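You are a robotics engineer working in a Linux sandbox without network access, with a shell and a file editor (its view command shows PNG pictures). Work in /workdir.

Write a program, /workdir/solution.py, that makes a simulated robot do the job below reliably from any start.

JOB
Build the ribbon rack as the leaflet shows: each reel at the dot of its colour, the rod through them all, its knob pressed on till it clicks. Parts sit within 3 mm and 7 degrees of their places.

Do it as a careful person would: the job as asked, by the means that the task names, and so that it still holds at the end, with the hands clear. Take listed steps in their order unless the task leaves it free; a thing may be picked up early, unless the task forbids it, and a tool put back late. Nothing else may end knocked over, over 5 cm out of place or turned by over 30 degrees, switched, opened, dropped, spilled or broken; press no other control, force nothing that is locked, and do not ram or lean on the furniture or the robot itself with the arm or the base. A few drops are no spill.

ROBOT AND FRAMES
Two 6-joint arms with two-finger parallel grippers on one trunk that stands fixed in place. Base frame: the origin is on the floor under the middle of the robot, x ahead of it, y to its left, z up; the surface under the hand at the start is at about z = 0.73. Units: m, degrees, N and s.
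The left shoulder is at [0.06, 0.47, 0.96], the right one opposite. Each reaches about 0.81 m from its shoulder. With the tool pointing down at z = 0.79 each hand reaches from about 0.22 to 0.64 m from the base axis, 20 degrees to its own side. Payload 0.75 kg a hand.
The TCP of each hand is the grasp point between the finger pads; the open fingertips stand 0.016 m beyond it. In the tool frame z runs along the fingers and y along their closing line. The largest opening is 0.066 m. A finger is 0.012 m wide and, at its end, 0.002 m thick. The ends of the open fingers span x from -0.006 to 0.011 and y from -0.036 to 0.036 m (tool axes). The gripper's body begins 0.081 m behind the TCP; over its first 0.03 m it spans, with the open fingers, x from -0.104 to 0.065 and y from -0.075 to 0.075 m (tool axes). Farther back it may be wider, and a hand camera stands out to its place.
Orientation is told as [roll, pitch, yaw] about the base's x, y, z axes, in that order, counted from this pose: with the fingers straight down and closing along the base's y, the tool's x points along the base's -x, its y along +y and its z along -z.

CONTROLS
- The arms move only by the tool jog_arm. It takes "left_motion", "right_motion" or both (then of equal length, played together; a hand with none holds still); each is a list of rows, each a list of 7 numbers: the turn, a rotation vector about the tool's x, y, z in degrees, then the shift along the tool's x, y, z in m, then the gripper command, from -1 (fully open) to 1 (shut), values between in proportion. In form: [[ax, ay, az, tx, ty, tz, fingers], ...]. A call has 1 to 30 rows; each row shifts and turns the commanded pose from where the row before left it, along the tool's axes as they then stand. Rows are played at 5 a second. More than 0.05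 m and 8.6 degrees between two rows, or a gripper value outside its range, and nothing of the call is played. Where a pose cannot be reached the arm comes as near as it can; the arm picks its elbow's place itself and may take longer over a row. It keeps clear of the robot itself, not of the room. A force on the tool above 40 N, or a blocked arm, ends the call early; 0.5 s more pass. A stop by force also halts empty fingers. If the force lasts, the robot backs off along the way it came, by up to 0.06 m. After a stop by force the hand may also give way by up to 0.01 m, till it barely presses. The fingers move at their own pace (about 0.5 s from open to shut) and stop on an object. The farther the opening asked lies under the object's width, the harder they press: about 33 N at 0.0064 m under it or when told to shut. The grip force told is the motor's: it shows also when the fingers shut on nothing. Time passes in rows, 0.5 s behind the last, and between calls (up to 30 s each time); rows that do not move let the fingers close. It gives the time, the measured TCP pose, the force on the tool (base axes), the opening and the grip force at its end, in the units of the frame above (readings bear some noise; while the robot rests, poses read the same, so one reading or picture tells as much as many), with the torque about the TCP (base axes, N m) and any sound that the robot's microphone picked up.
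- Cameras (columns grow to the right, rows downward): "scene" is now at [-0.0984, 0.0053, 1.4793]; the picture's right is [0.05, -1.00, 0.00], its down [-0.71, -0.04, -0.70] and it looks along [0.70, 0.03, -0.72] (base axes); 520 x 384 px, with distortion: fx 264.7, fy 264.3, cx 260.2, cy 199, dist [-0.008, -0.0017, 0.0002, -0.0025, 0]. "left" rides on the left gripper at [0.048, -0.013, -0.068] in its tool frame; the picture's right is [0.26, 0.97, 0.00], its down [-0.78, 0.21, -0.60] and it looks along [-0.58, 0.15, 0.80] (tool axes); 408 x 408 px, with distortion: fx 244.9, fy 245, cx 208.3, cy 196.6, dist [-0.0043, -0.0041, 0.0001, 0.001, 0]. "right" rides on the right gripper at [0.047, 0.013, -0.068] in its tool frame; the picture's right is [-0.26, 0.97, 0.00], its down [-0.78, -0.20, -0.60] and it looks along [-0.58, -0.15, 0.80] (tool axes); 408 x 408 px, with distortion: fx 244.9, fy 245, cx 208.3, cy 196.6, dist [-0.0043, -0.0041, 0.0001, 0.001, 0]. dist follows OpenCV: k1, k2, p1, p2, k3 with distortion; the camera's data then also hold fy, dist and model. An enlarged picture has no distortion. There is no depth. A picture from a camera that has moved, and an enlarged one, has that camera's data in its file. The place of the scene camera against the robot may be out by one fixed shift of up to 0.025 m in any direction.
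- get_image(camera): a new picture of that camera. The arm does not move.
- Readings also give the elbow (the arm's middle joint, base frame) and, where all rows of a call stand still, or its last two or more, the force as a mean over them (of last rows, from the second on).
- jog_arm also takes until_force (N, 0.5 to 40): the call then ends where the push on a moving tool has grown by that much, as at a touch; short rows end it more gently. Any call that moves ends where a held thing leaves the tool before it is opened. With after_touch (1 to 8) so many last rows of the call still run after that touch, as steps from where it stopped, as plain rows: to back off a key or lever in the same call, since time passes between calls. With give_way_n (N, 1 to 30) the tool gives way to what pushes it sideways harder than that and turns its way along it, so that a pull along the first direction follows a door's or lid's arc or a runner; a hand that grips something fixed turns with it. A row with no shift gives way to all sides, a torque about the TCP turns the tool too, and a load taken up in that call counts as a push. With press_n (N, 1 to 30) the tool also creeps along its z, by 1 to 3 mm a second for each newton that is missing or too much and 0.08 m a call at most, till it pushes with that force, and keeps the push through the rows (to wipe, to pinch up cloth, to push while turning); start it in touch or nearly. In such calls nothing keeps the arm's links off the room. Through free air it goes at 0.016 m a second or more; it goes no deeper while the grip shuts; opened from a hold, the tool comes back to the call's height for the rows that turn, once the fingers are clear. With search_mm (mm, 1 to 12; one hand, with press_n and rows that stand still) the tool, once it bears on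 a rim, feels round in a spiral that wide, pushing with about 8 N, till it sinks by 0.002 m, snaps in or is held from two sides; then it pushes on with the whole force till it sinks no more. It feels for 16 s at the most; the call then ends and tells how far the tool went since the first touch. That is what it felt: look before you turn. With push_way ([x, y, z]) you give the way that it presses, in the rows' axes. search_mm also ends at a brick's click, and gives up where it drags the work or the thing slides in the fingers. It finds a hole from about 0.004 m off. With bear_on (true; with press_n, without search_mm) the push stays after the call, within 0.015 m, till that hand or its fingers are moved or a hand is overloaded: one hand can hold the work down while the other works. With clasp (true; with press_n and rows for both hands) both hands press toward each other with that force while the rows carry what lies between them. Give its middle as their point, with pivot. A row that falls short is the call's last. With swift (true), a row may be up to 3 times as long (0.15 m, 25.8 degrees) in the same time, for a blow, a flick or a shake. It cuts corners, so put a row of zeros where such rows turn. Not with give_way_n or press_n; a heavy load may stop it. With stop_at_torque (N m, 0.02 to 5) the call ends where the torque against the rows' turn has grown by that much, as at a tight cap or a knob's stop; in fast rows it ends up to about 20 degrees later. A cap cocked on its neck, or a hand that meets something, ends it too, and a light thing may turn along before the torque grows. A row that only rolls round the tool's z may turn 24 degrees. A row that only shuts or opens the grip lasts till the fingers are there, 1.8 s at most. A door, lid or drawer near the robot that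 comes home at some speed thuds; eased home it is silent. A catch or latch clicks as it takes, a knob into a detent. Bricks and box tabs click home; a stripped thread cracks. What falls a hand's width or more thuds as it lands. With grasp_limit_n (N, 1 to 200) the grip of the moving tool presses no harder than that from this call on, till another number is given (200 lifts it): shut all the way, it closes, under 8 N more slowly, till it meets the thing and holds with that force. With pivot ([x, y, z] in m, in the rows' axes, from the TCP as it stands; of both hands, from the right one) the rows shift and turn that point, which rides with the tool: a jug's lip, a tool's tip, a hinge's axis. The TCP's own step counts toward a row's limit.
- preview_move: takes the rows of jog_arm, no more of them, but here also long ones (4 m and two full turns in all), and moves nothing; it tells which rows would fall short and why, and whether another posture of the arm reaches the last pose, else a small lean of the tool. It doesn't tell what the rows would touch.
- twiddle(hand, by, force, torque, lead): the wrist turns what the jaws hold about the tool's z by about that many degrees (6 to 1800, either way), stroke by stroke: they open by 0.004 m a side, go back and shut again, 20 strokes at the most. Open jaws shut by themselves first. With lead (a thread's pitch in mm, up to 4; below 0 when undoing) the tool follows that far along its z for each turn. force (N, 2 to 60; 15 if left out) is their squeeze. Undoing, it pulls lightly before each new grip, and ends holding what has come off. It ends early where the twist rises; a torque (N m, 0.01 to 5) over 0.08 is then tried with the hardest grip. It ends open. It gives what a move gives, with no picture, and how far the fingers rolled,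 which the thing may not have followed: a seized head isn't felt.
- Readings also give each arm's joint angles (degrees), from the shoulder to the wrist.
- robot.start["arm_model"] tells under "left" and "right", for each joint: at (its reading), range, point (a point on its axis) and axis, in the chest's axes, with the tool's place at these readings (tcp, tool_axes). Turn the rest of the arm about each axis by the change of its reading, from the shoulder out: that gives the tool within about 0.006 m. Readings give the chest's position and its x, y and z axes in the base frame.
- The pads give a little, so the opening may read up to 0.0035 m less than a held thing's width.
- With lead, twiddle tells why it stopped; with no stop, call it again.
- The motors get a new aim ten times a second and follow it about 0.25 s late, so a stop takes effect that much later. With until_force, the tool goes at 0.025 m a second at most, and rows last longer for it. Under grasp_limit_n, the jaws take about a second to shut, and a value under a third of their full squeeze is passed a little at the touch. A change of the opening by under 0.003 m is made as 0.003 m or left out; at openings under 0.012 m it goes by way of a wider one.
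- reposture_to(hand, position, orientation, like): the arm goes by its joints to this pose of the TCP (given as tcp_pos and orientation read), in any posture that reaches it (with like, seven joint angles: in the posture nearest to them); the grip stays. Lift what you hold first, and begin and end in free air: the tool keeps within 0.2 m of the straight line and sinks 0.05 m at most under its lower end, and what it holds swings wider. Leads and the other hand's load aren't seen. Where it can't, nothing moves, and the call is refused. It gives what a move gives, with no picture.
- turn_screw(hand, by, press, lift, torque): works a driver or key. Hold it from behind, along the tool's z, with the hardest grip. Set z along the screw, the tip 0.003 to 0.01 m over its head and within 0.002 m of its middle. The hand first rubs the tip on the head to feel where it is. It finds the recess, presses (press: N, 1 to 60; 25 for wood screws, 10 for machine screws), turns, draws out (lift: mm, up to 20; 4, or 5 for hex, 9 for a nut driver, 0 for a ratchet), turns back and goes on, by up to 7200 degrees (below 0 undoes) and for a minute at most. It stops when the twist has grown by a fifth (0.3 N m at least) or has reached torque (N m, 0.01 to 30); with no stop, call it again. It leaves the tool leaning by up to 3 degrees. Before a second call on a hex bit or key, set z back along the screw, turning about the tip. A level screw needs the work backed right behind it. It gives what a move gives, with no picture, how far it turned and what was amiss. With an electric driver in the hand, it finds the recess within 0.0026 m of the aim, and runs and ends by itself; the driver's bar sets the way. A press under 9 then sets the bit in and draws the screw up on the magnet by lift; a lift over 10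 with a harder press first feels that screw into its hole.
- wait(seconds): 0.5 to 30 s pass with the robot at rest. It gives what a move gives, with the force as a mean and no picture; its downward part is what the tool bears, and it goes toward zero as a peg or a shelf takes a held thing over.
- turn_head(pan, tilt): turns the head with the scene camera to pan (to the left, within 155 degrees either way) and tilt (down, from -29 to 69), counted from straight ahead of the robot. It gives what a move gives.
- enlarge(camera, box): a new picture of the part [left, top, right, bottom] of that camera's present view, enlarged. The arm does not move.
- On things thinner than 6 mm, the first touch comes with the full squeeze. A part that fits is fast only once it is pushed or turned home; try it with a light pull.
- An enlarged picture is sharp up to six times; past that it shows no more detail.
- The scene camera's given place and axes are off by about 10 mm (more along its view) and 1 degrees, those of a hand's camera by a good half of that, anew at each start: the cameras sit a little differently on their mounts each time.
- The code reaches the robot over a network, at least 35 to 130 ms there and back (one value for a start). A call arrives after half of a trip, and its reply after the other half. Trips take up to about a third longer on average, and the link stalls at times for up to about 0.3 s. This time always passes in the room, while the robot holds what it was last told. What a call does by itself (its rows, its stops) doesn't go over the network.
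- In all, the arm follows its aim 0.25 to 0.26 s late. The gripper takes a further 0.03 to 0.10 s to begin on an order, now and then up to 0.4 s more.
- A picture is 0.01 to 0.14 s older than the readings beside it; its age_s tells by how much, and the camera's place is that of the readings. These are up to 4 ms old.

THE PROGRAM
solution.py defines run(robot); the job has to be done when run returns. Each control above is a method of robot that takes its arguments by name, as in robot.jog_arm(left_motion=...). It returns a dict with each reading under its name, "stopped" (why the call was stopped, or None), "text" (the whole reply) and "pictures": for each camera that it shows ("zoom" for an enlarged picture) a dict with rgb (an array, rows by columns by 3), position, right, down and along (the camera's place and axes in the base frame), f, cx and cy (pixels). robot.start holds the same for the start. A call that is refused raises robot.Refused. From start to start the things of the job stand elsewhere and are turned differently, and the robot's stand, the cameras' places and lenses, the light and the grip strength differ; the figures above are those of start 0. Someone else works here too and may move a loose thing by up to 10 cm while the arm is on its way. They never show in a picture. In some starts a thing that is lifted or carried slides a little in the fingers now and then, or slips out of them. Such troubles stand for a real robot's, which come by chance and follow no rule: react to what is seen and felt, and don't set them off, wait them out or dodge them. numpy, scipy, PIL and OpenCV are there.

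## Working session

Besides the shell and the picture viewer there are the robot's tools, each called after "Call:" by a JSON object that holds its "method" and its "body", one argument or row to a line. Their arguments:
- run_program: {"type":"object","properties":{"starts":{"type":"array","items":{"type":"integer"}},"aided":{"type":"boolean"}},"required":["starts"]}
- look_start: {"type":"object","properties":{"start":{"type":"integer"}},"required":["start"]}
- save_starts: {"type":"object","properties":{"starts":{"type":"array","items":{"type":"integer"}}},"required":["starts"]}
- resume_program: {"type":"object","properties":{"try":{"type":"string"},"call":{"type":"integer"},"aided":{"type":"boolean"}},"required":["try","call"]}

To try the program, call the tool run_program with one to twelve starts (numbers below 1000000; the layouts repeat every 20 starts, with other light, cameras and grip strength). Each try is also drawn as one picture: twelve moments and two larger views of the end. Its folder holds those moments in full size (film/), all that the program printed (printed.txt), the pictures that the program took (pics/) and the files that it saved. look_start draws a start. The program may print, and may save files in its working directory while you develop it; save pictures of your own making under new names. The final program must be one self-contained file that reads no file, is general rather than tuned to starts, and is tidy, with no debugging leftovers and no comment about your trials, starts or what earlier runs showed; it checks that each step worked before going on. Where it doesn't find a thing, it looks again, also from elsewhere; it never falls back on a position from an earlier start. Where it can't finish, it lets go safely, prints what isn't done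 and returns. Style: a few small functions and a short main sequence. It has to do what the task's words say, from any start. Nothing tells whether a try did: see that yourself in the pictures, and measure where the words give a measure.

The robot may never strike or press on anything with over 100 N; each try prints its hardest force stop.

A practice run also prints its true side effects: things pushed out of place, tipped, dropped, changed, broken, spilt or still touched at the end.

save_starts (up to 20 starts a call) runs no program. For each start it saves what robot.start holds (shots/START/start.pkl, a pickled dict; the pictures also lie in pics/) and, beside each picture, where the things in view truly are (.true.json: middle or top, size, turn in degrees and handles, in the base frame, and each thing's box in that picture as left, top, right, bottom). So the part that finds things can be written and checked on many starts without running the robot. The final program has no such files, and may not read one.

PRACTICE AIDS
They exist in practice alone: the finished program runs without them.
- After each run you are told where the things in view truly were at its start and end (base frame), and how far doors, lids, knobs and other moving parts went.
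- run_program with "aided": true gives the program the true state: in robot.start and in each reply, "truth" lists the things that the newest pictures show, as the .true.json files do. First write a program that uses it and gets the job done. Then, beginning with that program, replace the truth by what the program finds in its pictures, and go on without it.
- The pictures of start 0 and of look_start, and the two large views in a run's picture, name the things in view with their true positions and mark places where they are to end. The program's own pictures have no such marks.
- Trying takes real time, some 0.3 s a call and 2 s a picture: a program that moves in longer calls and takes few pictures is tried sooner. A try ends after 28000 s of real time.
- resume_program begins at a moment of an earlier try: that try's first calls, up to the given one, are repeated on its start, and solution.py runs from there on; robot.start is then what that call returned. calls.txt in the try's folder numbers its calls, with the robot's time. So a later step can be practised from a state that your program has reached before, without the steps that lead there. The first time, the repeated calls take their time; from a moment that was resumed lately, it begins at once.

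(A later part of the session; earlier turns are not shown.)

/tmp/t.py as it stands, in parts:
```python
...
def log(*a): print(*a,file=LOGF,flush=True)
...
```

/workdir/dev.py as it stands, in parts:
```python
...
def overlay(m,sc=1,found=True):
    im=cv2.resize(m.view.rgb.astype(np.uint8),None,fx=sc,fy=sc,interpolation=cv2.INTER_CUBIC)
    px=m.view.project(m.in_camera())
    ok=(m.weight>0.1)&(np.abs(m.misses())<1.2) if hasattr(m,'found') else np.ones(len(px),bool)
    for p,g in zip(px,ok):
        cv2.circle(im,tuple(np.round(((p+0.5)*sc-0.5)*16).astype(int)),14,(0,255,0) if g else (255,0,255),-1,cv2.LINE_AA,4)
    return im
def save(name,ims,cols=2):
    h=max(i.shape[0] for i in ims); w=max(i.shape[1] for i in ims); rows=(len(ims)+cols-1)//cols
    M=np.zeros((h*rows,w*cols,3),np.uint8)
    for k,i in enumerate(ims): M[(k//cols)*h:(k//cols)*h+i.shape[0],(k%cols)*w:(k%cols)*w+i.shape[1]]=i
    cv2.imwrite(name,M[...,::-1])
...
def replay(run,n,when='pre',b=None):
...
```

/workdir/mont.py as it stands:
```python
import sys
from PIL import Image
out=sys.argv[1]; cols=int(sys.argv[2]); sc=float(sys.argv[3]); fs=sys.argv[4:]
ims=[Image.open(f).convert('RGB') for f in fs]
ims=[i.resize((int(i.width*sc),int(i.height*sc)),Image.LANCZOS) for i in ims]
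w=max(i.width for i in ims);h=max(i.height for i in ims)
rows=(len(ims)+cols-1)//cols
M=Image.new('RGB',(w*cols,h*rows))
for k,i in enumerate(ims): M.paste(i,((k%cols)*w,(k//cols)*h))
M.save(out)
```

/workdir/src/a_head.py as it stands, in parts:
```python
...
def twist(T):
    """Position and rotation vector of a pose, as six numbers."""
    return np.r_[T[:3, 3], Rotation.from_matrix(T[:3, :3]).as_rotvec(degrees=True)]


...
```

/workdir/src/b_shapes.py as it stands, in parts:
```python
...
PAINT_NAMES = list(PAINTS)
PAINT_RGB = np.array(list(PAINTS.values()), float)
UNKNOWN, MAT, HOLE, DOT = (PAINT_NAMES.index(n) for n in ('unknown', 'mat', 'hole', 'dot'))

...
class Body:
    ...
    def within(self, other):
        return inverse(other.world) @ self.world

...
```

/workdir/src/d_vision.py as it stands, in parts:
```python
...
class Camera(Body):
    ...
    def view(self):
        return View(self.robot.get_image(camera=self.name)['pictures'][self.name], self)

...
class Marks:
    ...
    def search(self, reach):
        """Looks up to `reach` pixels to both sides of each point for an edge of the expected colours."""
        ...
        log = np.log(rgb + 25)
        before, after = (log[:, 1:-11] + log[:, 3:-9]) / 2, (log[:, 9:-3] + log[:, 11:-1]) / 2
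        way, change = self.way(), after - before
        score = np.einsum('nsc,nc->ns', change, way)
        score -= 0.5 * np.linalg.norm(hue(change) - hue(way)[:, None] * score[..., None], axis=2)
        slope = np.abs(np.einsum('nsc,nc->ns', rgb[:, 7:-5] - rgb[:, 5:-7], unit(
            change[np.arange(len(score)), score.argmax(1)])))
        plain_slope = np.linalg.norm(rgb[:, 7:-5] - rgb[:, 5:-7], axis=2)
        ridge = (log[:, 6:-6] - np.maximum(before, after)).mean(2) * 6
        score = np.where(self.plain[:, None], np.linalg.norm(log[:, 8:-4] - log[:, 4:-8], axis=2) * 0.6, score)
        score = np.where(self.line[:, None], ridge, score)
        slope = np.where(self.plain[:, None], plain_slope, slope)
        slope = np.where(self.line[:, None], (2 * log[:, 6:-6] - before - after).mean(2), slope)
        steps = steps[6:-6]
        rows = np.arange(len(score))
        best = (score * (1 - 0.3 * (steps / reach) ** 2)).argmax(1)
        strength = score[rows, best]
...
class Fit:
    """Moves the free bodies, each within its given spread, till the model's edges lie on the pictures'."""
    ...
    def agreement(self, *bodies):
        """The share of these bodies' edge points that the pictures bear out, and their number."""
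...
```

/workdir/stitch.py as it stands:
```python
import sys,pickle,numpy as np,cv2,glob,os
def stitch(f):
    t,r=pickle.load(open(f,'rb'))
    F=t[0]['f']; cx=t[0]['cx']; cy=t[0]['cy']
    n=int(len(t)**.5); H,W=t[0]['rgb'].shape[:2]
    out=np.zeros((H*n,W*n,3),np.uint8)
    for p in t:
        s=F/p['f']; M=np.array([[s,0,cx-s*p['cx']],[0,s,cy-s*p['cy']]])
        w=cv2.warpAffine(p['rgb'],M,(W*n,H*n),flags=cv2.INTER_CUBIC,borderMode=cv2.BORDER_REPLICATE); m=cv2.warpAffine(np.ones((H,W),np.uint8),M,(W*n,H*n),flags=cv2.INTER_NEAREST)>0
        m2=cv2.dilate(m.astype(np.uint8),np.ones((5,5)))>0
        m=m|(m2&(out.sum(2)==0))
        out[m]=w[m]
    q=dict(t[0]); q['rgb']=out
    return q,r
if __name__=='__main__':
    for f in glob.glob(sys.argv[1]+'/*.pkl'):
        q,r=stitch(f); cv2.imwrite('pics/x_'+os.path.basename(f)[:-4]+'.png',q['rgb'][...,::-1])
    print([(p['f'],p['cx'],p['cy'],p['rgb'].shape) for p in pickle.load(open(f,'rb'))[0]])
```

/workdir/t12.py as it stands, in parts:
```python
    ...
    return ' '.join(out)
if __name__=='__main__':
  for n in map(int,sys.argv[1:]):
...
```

View /workdir/pics/m1.png

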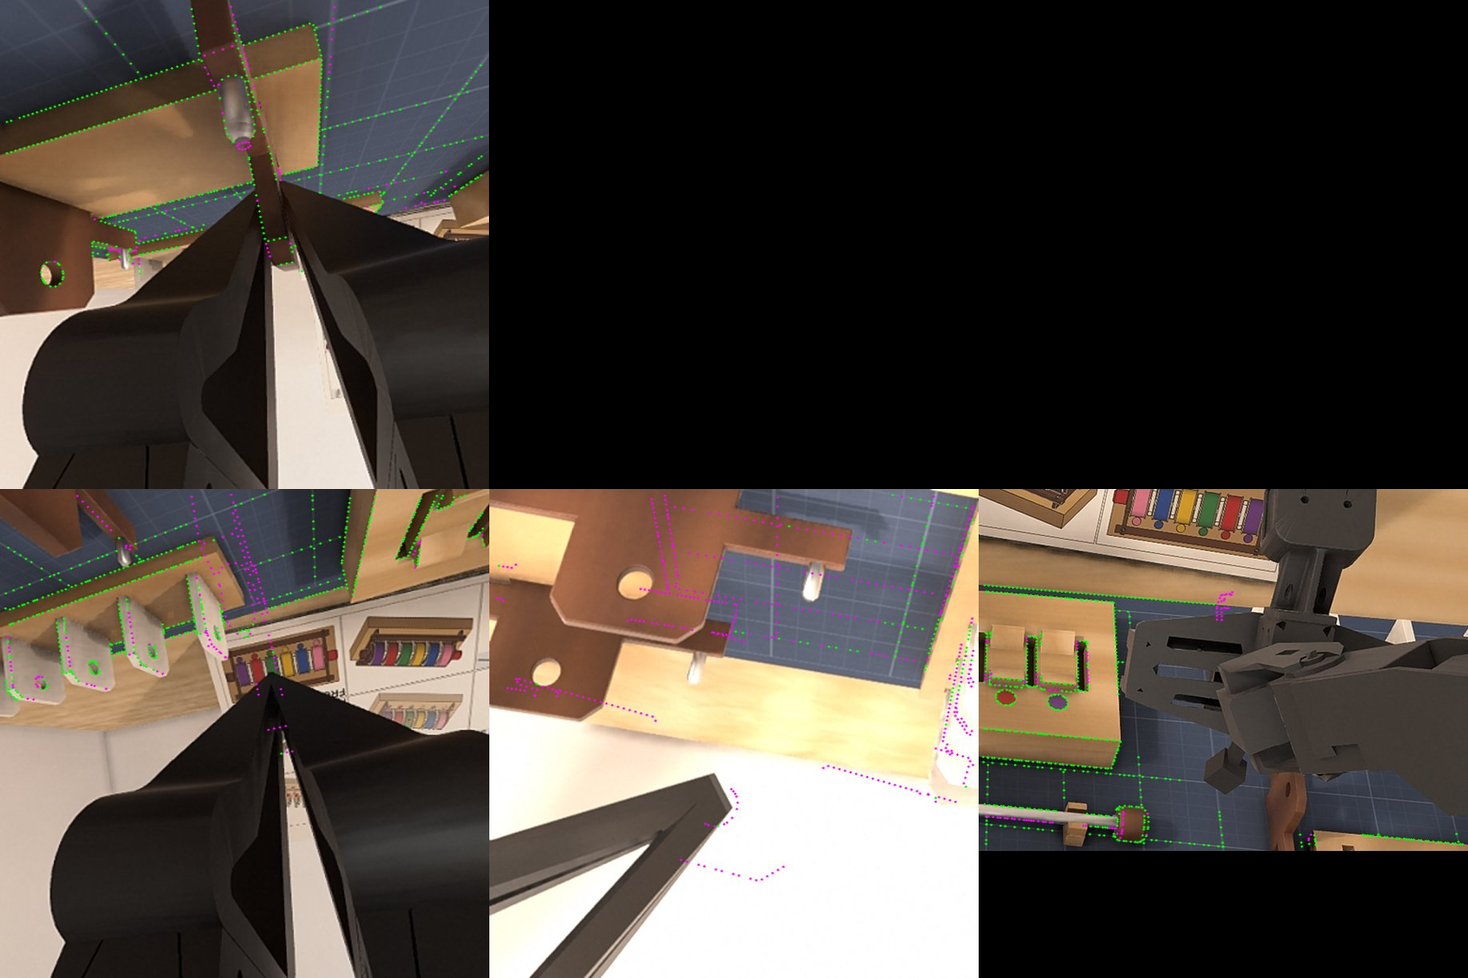

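```bash
cd /workdir; awk '/^plan c699/,0' runs/026_start7/log.txt | cut -c1-190 | head -52; awk '/^put c63/,/^take c82/' runs/026_start7/log.txt | cut -c1-330
```

```text
plan c699 1178s rail cost 3.3 right tilt 14 at [ -0.0 -40.7  13.3] -> y 0
  s171 c701 stand_by l 0.90 | hand 0.6/0.2 | base 0.1/0.1 (0.98 154)
  s172 c703 take r 0.89 | hand 0.9/0.4 | rail 0.7/0.6 (0.99 107) | base 0.3/0.1 (0.91 96)
  s173 c705 take r 0.93 | hand 0.5/0.4 | rail 0.3/0.2 (1.00 112) | base 0.6/0.0 (0.97 58)
  s174 c710 take r 0.90 | hand 0.4/0.1 | rail 0.8/1.0 (0.92 78) | base 0.2/0.0 (1.00 25)
take c710 1192s True open 10.9 grip err [-1.2  0.6 -2.2  0.1  0.5  0.3]
  s175 c716 put r 0.84 | hand 1.1/0.3 | grasp 0.9/0.8 (0.95 161) | base 1.1/0.0 (0.96 248) miss [ 0.1 -1.2 53.2 -0.4  0.1 -0.2]
  s176 c719 lower_rail r 0.85 | hand 0.8/0.1 | grasp 1.1/1.1 (0.96 228) | base 0.0/0.0 (0.93 57) miss [-0.3 -0.3 20.2 -0.3 -0.2 -0.1]
  s177 c727 lower_rail r 0.88 | hand 1.0/0.1 | grasp 1.0/0.7 (0.99 234) | base 0.1/0.1 (0.95 73) miss [-0.9 -0.7 15.6 -0.1 -0.4  0.0]
  s178 c734 seated r 0.86 | hand 0.4/0.1 | grasp 1.2/3.0 (0.95 250) | base 0.1/0.0 (0.92 50) miss [-0.2 -0.6  4.2  2.8 -0.9 -0.2]
  s179 c739 put r 0.85 | hand 0.1/0.1 | grasp 2.1/0.7 (0.96 273) | base 0.3/0.1 (0.96 298) miss [-3.0  0.1 49.0  0.4 -0.4  0.1]
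  s180 c742 lower_rail r 0.86 | hand 0.5/0.1 | grasp 0.3/0.1 (0.97 256) | base 0.2/0.1 (0.98 105) miss [ 2.6  1.6 25.9  0.3 -0.7 -0.3]
  s181 c746 lower_rail r 0.87 | hand 0.4/0.0 | grasp 0.1/0.3 (0.93 260) | base 0.1/0.0 (0.97 70) miss [ 0.8 -0.3 15.1 -0.2 -0.2 -0.2]
  s182 c753 seated r 0.82 | hand 0.4/0.1 | grasp 0.6/0.7 (0.88 231) | base 0.1/0.1 (0.89 44) miss [ 1.3 -0.0 -0.8 -0.3 -0.8 -0.4]
  s183 c757 put r 0.75 | hand 0.8/0.2 | rail 3.0/1.1 (0.57 323) | base 0.3/0.2 (0.97 78)
put c757 1280s rail at [51.6 -2.7 46.0 -0.4  0.3 -0.3] base [54.9 -2.4  0.3]
plan c757 1281s rail cost 5.0 right tilt 14 at [ -0.0 -40.7  13.3] -> y 0
  s184 c758 stand_by l 0.89 | hand 0.4/0.1 | base 0.2/0.0 (0.96 133)
  s185 c760 take r 0.64 | hand 0.8/0.2 | rail 0.6/0.4 (0.12 137) | base 0.3/0.0 (0.95 105)
  s186 c762 take r 0.66 | hand 0.7/0.1 | rail 0.2/0.3 (0.16 101) | base 0.1/0.0 (0.95 58)
  s187 c772 take r 0.79 | hand 1.0/1.0 | rail 0.6/0.5 (0.94 99) | base 0.6/0.2 (0.83 12)
take c772 1298s True open 10.9 grip err [-2.7  1.0 -2.8  0.9  0.5 -0.3]
  s188 c778 put r 0.84 | hand 0.6/0.1 | grasp 1.0/1.0 (0.98 170) | base 0.6/0.3 (0.96 254) miss [-2.4 -0.3 53.0  1.2  0.0  0.3]
  s189 c781 lower_rail r 0.81 | hand 1.7/0.6 | grasp 1.9/1.2 (0.91 255) | base 0.4/0.1 (0.93 96) miss [ 4.5  1.9 28.4 -0.8 -0.7 -0.8]
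  s190 c789 lower_rail r 0.80 | hand 1.2/0.4 | grasp 0.6/0.6 (0.98 235) | base 0.5/0.1 (0.94 69) miss [ 0.6 -0.2 16.1  0.3 -0.6  0.3]
  s191 c796 seated r 0.81 | hand 0.8/0.1 | grasp 0.4/0.8 (0.94 250) | base 0.8/0.0 (0.50 4) miss [ 2.1  1.3  8.9 -0.2 -0.9 -0.7]
  s192 c801 put r 0.84 | hand 0.5/0.2 | grasp 0.8/0.9 (0.96 168) | base 0.7/0.2 (0.95 261) miss [-0.5 -0.1 55.5  0.1 -0.4  0.1]
  s193 c804 lower_rail r 0.82 | hand 0.5/0.5 | grasp 1.0/0.4 (0.93 188) | base 0.3/0.0 (0.92 65) miss [ 0.9  0.8 21.0  0.3 -1.1  0.0]
  s194 c812 lower_rail r 0.83 | hand 0.2/0.1 | grasp 0.6/0.5 (0.99 241) | base 0.1/0.1 (0.92 73) miss [-1.3  0.3 14.7  0.0 -0.1  0.3]
  s195 c819 seated r 0.84 | hand 0.7/0.3 | grasp 0.2/0.5 (0.95 227) | base 0.5/0.2 (0.93 14) miss [ 1.4  0.3 -0.6 -0.4 -0.8 -0.5]
  s196 c823 put r 0.74 | hand 1.2/0.6 | rail 2.6/1.1 (0.61 307) | base 0.7/0.0 (0.85 61)
put c823 1392s rail at [51.6 -1.9 46.0  0.2  0.1 -0.4] base [54.9 -2.2  0.8]
plan c823 1392s rail cost 5.3 right tilt 14 at [ -0.0 -40.7  13.3] -> y 0
  s197 c824 stand_by l 0.87 | hand 1.9/0.4 | base 0.6/0.2 (0.98 132)
  s198 c826 take r 0.67 | hand 0.2/0.2 | rail 0.6/1.0 (0.21 135) | base 0.4/0.1 (0.96 98)
  s199 c828 take r 0.72 | hand 0.5/0.3 | rail 0.8/0.6 (0.44 108) | base 0.3/0.1 (0.87 30)
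take c840 1426s False open 17.8 grip err [ -0.7  -1.5 -28.2   0.0  -0.3   0.2]
plan c840 1426s rail cost 4.4 right tilt 14 at [ -0.0 -40.7  13.3] -> y 0
  s200 c841 stand_by l 0.84 | hand 0.2/0.0 | base 0.5/0.1 (0.98 130)
  s201 c843 take r 0.66 | hand 1.0/0.4 | rail 1.1/1.0 (0.29 105) | base 0.5/0.0 (0.98 61)
  s202 c845 take r 0.68 | hand 0.7/0.2 | rail 0.3/0.2 (0.25 114) | base 0.3/0.0 (0.93 43)
take c854 1466s False open 17.8 grip err [  0.8  -0.1 -25.4   0.3  -0.1   0.3]
plan c854 1466s rail cost 2.9 right tilt 7 at [ 1.8  2.8 12.9] -> y 0
  s203 c855 stand_by l 0.86 | hand 0.1/0.0 | base 0.7/0.2 (0.99 136)
  s204 c857 take r 0.97 | hand 0.6/0.2 | rail 0.7/0.2 (1.00 131) | base 0.1/0.0 (1.00 21)
  s205 c859 take r 0.97 | hand 0.2/0.1 | rail 0.4/0.1 (0.99 143) | base 0.0/0.0 (1.00 3)
  s206 c865 take r 0.97 | hand 0.8/0.6 | rail 1.5/0.0 (0.97 132) | base 0.0/0.0 (0.00 0)
take c865 1480s True open 10.9 grip err [ 3.2  0.4  2.2 -0.9  0.4 -0.0]
  s207 c872 put r 0.83 | hand 0.9/0.3 | grasp 1.0/0.2 (0.91 341) | base 0.1/0.2 (0.97 409) miss [-1.4  3.1 55.1  0.2  0.6  0.2]
  s208 c875 lower_rail r 0.75 | hand 0.1/0.2 | grasp 0.2/0.3 (0.73 247) | base 0.1/0.2 (0.97 305) miss [-0.7  0.2 21.7 -0.2 -0.2 -0.1]
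  s209 c880 lower_rail r 0.73 | hand 0.3/0.1 | grasp 0.5/0.1 (0.70 250) | base 0.1/0.0 (0.98 293) miss [-0.8 -0.2 14.8  0.2  0.1 -0.2]
  s210 c886 seated r 0.71 | hand 0.3/0.1 | grasp 0.3/0.2 (0.70 229) | base 0.4/0.0 (0.92 215) miss [ 0.1  0.8  9.8  0.1  0.2 -0.1]
put c63 94s end at [  0.2 101.4  19.7  -1.1   0.2  -0.5] base [55.4  0.2  0.1]
plan c63 94s end cost 3.3 right tilt 0 at [ 2.8  0.0 46.0] -> y -102
  s022 c65 stand_by l 0.88 | hand 0.5/0.2 | base 0.1/0.0 (0.95 262)
   TEXT 66 right hand out of reach, approached as far as the arm can: row 2 (row 2: the arm would meet the other arm; short by 0.005 m and 1.0 degrees)
  s023 c67 take r 0.96 | hand 0.3/0.1 | end 0.0/0.0 (0.00 0) | base 0.2/0.1 (1.00 231)
  s024 c70 take r 0.94 | hand 1.2/0.3 | end 0.1/0.5 (0.74 91) | base 0.0/0.0 (0.00 0)
  s025 c82 take r 0.92 | hand 0.7/0.3 | end 0.5/1.6 (0.70 94) | base 0.0/0.0 (0.00 0)
take c82 118s True open 5.3 grip err [ 5.4 -0.3 -2.0 -1.0  0.2  0.4]
```

```bash
cd /workdir/runs/026_start7; python3 ../../mont.py ../../pics/m1.png 1 0.9 s182* s183* s185*
```

```text
(no output)
```

View /workdir/pics/m1.png

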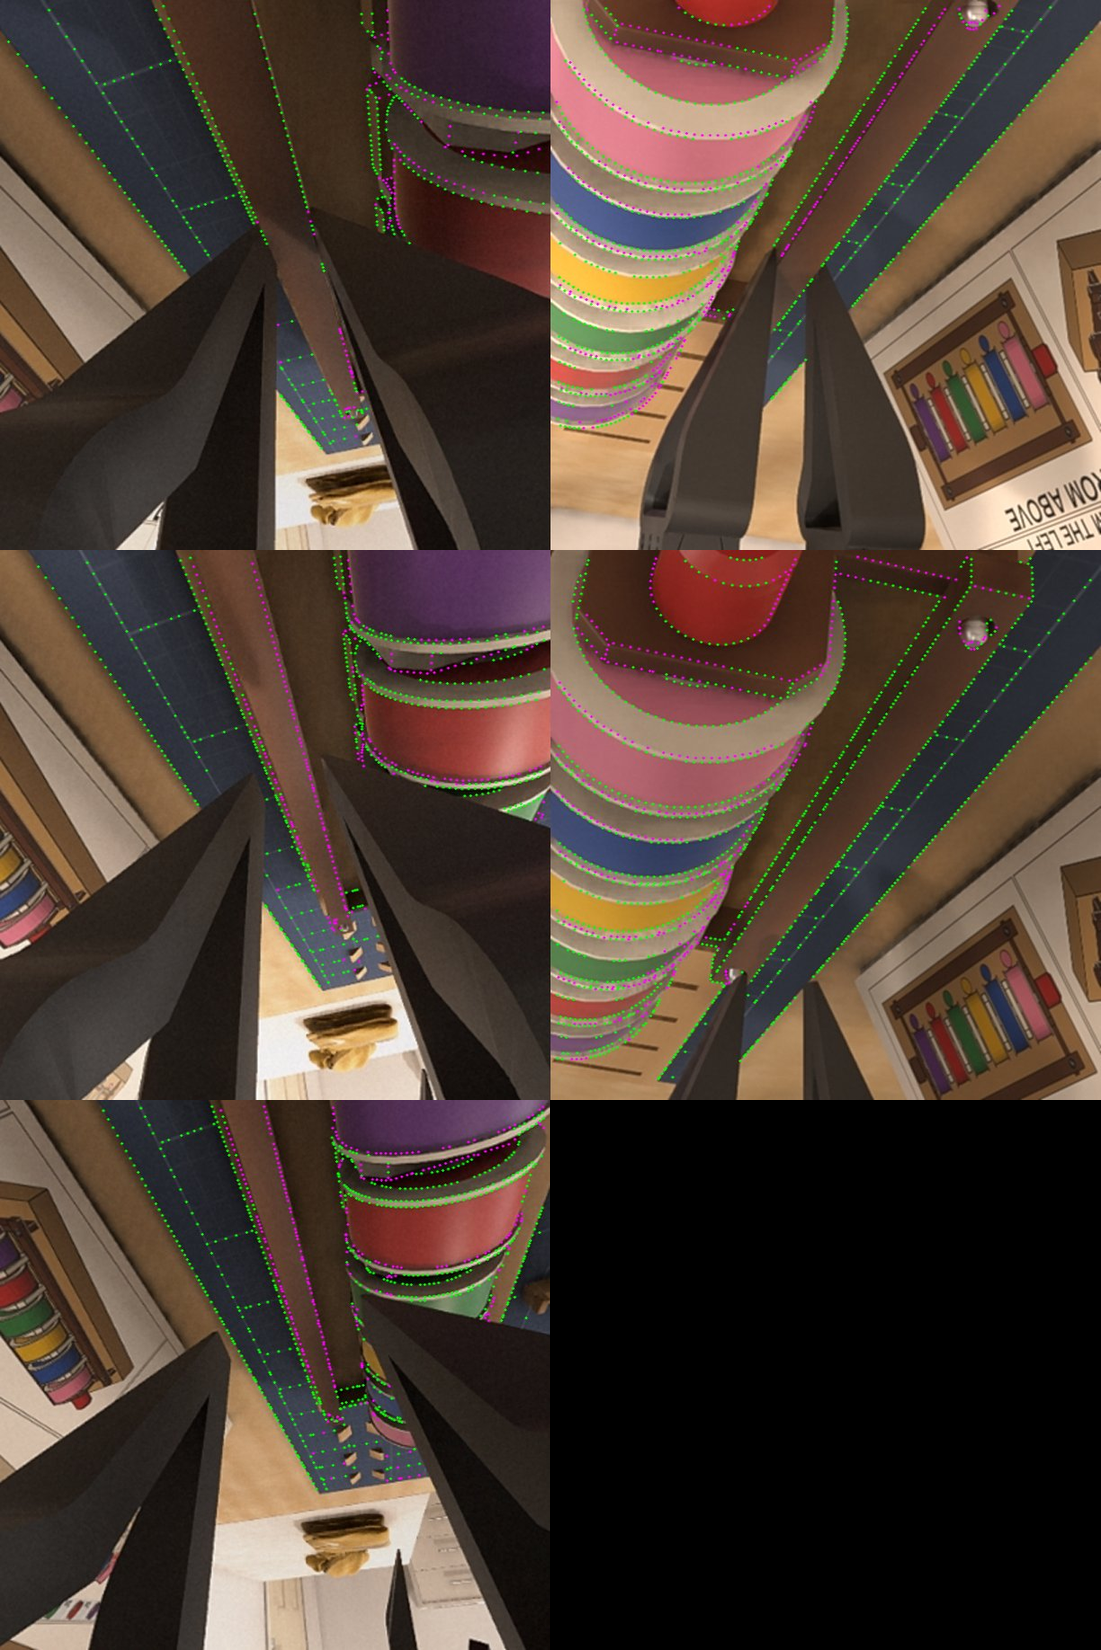

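```bash
cd /workdir
python3 - <<'E'
import re,collections,numpy as np,glob
D=collections.defaultdict(list)
for f in ['runs/018_start2/log.txt','runs/026_start7/log.txt','runs/022_start2/log.txt','runs/025_start2/log.txt']:
    cur=None
    for l in open('/workdir/'+f):
        if l.startswith('plan'): cur=l.split()[3]
        if not l.startswith('  s'): continue
        who=l.split()[2]
        D[('all','all')].append((float(l.split()[4]),0))
        for n,a,c in re.findall(r'\| (\w+) [\d.]+/[\d.]+ \(([\d.]+) (\d+)\)',l):
            if int(c)>=15: D[(who if n!='base' else '',n if n!='grasp' else 'held '+str(cur))].append((float(a),int(c)))
for k in sorted(D): v=np.array(D[k]); print(k,len(v),np.percentile(v[:,0],[0,10,50]).round(2),int(np.median(v[:,1])))
E
```

```text
('', 'base') 331 [0.17 0.9  0.97] 269
('all', 'all') 414 [0.39 0.73 0.87] 0
('lower_plate', 'held divider') 11 [0.89 0.89 0.97] 106
('lower_plate', 'held end') 5 [0.21 0.39 0.71] 268
('lower_rail', 'held rail') 16 [0.6  0.71 0.93] 238
('lower_reel', 'held reel') 28 [0.66 0.7  0.82] 381
('press_on_knob', 'held knob') 2 [0.64 0.65 0.68] 64
('put', 'divider') 11 [0.86 0.86 0.97] 80
('put', 'end') 5 [0.32 0.5  0.77] 245
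('put', 'held divider') 17 [0.17 0.82 0.96] 87
('put', 'held end') 8 [0.51 0.58 0.66] 208
('put', 'held knob') 1 [0.53 0.53 0.53] 85
('put', 'held rail') 10 [0.52 0.83 0.93] 207
('put', 'held reel') 20 [0.54 0.58 0.85] 441
('put', 'held rod') 3 [0.71 0.72 0.78] 320
('put', 'knob') 1 [0.8 0.8 0.8] 41
('put', 'rail') 5 [0.37 0.4  0.57] 300
('put', 'reel') 14 [0.49 0.57 0.68] 208
('put', 'rod') 2 [0.13 0.15 0.21] 16
('run', 'held knob') 11 [0.56 0.58 0.65] 65
('run', 'knob') 1 [0.8 0.8 0.8] 71
('run', 'rod') 5 [0.35 0.37 0.41] 17
('seated', 'held divider') 5 [0.79 0.86 1.  ] 71
('seated', 'held end') 2 [0.24 0.28 0.45] 265
('seated', 'held rail') 6 [0.55 0.62 0.91] 232
('seated', 'held reel') 8 [0.59 0.59 0.69] 243
('take', 'divider') 33 [0.71 0.86 0.98] 36
('take', 'end') 14 [0.53 0.57 0.66] 79
('take', 'knob') 6 [0.79 0.82 1.  ] 25
('take', 'rail') 19 [0.12 0.2  0.96] 107
('take', 'reel') 42 [0.65 0.79 0.86] 199
('take', 'rod') 7 [0.35 0.58 0.88] 80
('thread_rod', 'held rod') 19 [0.14 0.6  0.72] 256
```

```bash
cd /workdir; cat > t18.py <<'E'
from dev import *
import functools,dev
dev.states=functools.cache(dev.states)
def relook(b,arm,free,s):
    things=b.kit.things; spread=s['spread']
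    Fit(b.views[:1],b.bodies,{arm.hand:spread},things,(12,7))
    carriers={v.camera.parent or v.camera:[0.5,0.5,0.5,0.1,0.1,0.1] for v in b.views[1:]}
    return Fit(b.views,b.bodies,{arm.hand:None,**carriers,**free,arm.hand:np.minimum(spread,2)},things,(7,4,3))
def cases(run,pat):
    out=[]
    for l in open(glob.glob(f'/workdir/runs/{run}*/log.txt')[0]):
        if l.startswith('plan'): cur=l.split()[3]
        if l.startswith('  s') and re.search(pat,l.split()[2]+' '+locals().get('cur','')) : out.append(int(l.split()[0][1:]))
    return out
def show(run,ns,pics=None):
    b=None; ims=[]
    for n in ns:
        b,arm,free,s=replay(run,n,'pre',b); f=relook(b,arm,free,s)
        p=arm.held or [x for x in free if x is not b.kit.base][0]
        print(run,n,p.name,'%.2f'%f.agreement()[0],'%.2f %d'%f.agreement(p),twist(p.within(b.kit.base)).round(1))
        if pics and n in pics: ims+=[overlay(m,1.5*408/m.view.size[0]) for m in f.marks[:2]]
    if ims: save('pics/m1.png',ims)
if __name__=='__main__':
    show('026_start7',cases('026_start7','(put|seated|plate) end')+[182,183,195,196]); show('025',[14,15,22,23,24])
E
python3 t18.py > /tmp/a.txt
python3 - <<'E'
def sub(f,a,b):
    s=open(f).read(); assert s.count(a)==1,(f,a,s.count(a)); open(f,'w').write(s.replace(a,b))
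sub('/workdir/src/b_shapes.py',"UNKNOWN, MAT, HOLE, DOT = (PAINT_NAMES.index(n) for n in ('unknown', 'mat', 'hole', 'dot'))","UNKNOWN, MAT, WOOD, BROWN, HOLE, DOT = map(PAINT_NAMES.index, ('unknown', 'mat', 'wood', 'brown', 'hole', 'dot'))")
sub('/workdir/src/d_vision.py',"""        ridge = (log""","""        browner = np.where(self.sides[1] == BROWN, 1, -1)[:, None] * (change @ (0.5, -1, 0.5))
        alike = np.isin(self.sides, (WOOD, BROWN)).all(0) & ~self.plain
        score = np.where(alike[:, None], 1.5 * browner + 0.25 * np.abs(change.mean(2)), score)
        ridge = (log""")
E
python3 t18.py > /tmp/b.txt; paste /tmp/a.txt /tmp/b.txt | cut -c1-200 | sed 's/026_start7 //g'
```

```text
18 end 0.94 0.76 267 [ -5.5 101.7  77.4  -1.5   0.6   0.4]	18 end 0.94 0.80 270 [ -5.5 101.8  77.4  -1.5   0.6   0.4]
19 end 0.89 0.67 320 [ 0.7 99.9 34.4  6.  -6.4  0.1]	19 end 0.90 0.69 318 [ 0.7 99.9 34.5  6.  -6.4  0.1]
20 end 0.88 0.66 274 [ -0.  102.   19.9  -0.9   0.1  -0.1]	20 end 0.89 0.69 276 [ -0.  102.2  20.   -0.7   0.   -0.1]
21 end 0.94 0.78 289 [  0.2 101.4  19.7  -1.1   0.2  -0.5]	21 end 0.94 0.80 289 [  0.2 101.4  19.7  -1.1   0.2  -0.4]
26 end 0.80 0.61 254 [ -7.4 -99.   86.9  -0.6   3.   -0.5]	26 end 0.80 0.61 253 [ -7.4 -99.   86.9  -0.6   3.   -0.5]
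27 end 0.44 0.20 346 [  -0.2 -101.6   42.1    6.8   -6.3   -0.2]	27 end 0.45 0.21 347 [  -0.1 -101.7   41.9    6.7   -6.5   -0.3]
28 end 0.44 0.28 257 [   0.3 -102.6   19.5    0.1   -1.    -0.1]	28 end 0.46 0.36 243 [  -0.2 -102.3   19.2    0.4   -0.2   -0.2]
29 end 0.50 0.32 255 [  -0.1 -103.    19.    -0.6   -0.1    0.1]	29 end 0.49 0.31 289 [  -0.2 -102.2   19.2    0.3    0.1   -0.1]
182 rail 0.82 0.88 231 [51.3 -0.  47.2 -0.3 -0.8 -0.4]	182 rail 0.79 0.71 244 [50.8  0.6 48.1  0.  -0.2 -0.1]
183 rail 0.75 0.57 323 [51.6 -2.7 46.  -0.4  0.3 -0.3]	183 rail 0.78 0.68 321 [50.5  0.2 47.8 -0.   0.3 -0.2]
195 rail 0.84 0.95 227 [51.4  0.3 47.4 -0.4 -0.8 -0.5]	195 rail 0.80 0.75 227 [51.1  0.3 48.  -0.1 -0.6 -0.3]
196 rail 0.74 0.61 307 [51.6 -1.9 46.   0.2  0.1 -0.4]	196 rail 0.76 0.68 315 [51.2 -1.9 46.6 -0.2  0.5 -0.5]
025 14 rail 0.73 0.86 245 [51.6 -0.5 46.7  0.8 -0.1  0.2]	025 14 rail 0.64 0.57 215 [50.2 -0.4 48.4 -0.   0.4 -0.1]
025 15 rail 0.74 0.78 277 [51.  -0.6 46.4  0.9 -0.3  0.4]	025 15 rail 0.71 0.61 275 [50.6 -0.7 47.   0.5  0.2  0.2]
025 22 rail 0.71 0.60 171 [-50.7  -0.4  63.9   0.4   0.2   0.1]	025 22 rail 0.72 0.66 172 [-50.7  -0.4  63.9   0.4   0.2   0.1]
025 23 rail 0.64 0.52 167 [-49.6   0.1  47.7   0.2  -0.4  -0.2]	025 23 rail 0.64 0.56 169 [-49.7   0.3  47.4   0.    0.2  -0.1]
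025 24 rail 0.62 0.44 248 [-49.5   0.7  47.9   0.   -0.2  -0.2]	025 24 rail 0.67 0.79 243 [-49.6   0.7  47.8  -0.    0.9  -0.2]
```

```bash
cd /workdir; grep "s02[2-9]\|s03[0-1]" runs/026_start7/log.txt | cut -c1-180; cd runs/026_start7;  python3 ../../mont.py ../../pics/m1.png 1 0.75 s026* s027*
```

```text
  s022 c65 stand_by l 0.88 | hand 0.5/0.2 | base 0.1/0.0 (0.95 262)
  s023 c67 take r 0.96 | hand 0.3/0.1 | end 0.0/0.0 (0.00 0) | base 0.2/0.1 (1.00 231)
  s024 c70 take r 0.94 | hand 1.2/0.3 | end 0.1/0.5 (0.74 91) | base 0.0/0.0 (0.00 0)
  s025 c82 take r 0.92 | hand 0.7/0.3 | end 0.5/1.6 (0.70 94) | base 0.0/0.0 (0.00 0)
  s026 c88 put r 0.80 | hand 0.8/0.3 | grasp 0.8/2.9 (0.61 254) | base 2.6/0.4 (0.88 772) miss [-7.4  3.0 66.9 -0.6  3.0 -0.5]
  s027 c91 lower_plate r 0.44 | hand 0.0/0.0 | grasp 0.6/0.5 (0.21 346) | base 0.3/0.0 (0.50 518) miss [-0.0  0.7 21.8  6.7 -6.1 -0.3]
  s028 c100 seated r 0.41 | hand 0.0/0.0 | grasp 0.5/1.2 (0.24 257) | base 0.3/0.1 (0.42 535) miss [ 0.6 -0.4 -0.9  0.1 -0.9 -0.1]
  s029 c104 put r 0.50 | hand 0.6/0.2 | end 0.9/1.0 (0.32 255) | base 0.1/0.0 (0.45 592)
  s030 c106 stand_by l 0.92 | hand 0.6/0.3 | base 0.3/0.0 (0.99 144)
  s031 c108 take r 0.98 | hand 1.0/0.5 | divider 0.3/0.3 (1.00 29) | base 0.4/0.1 (1.00 10)
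```

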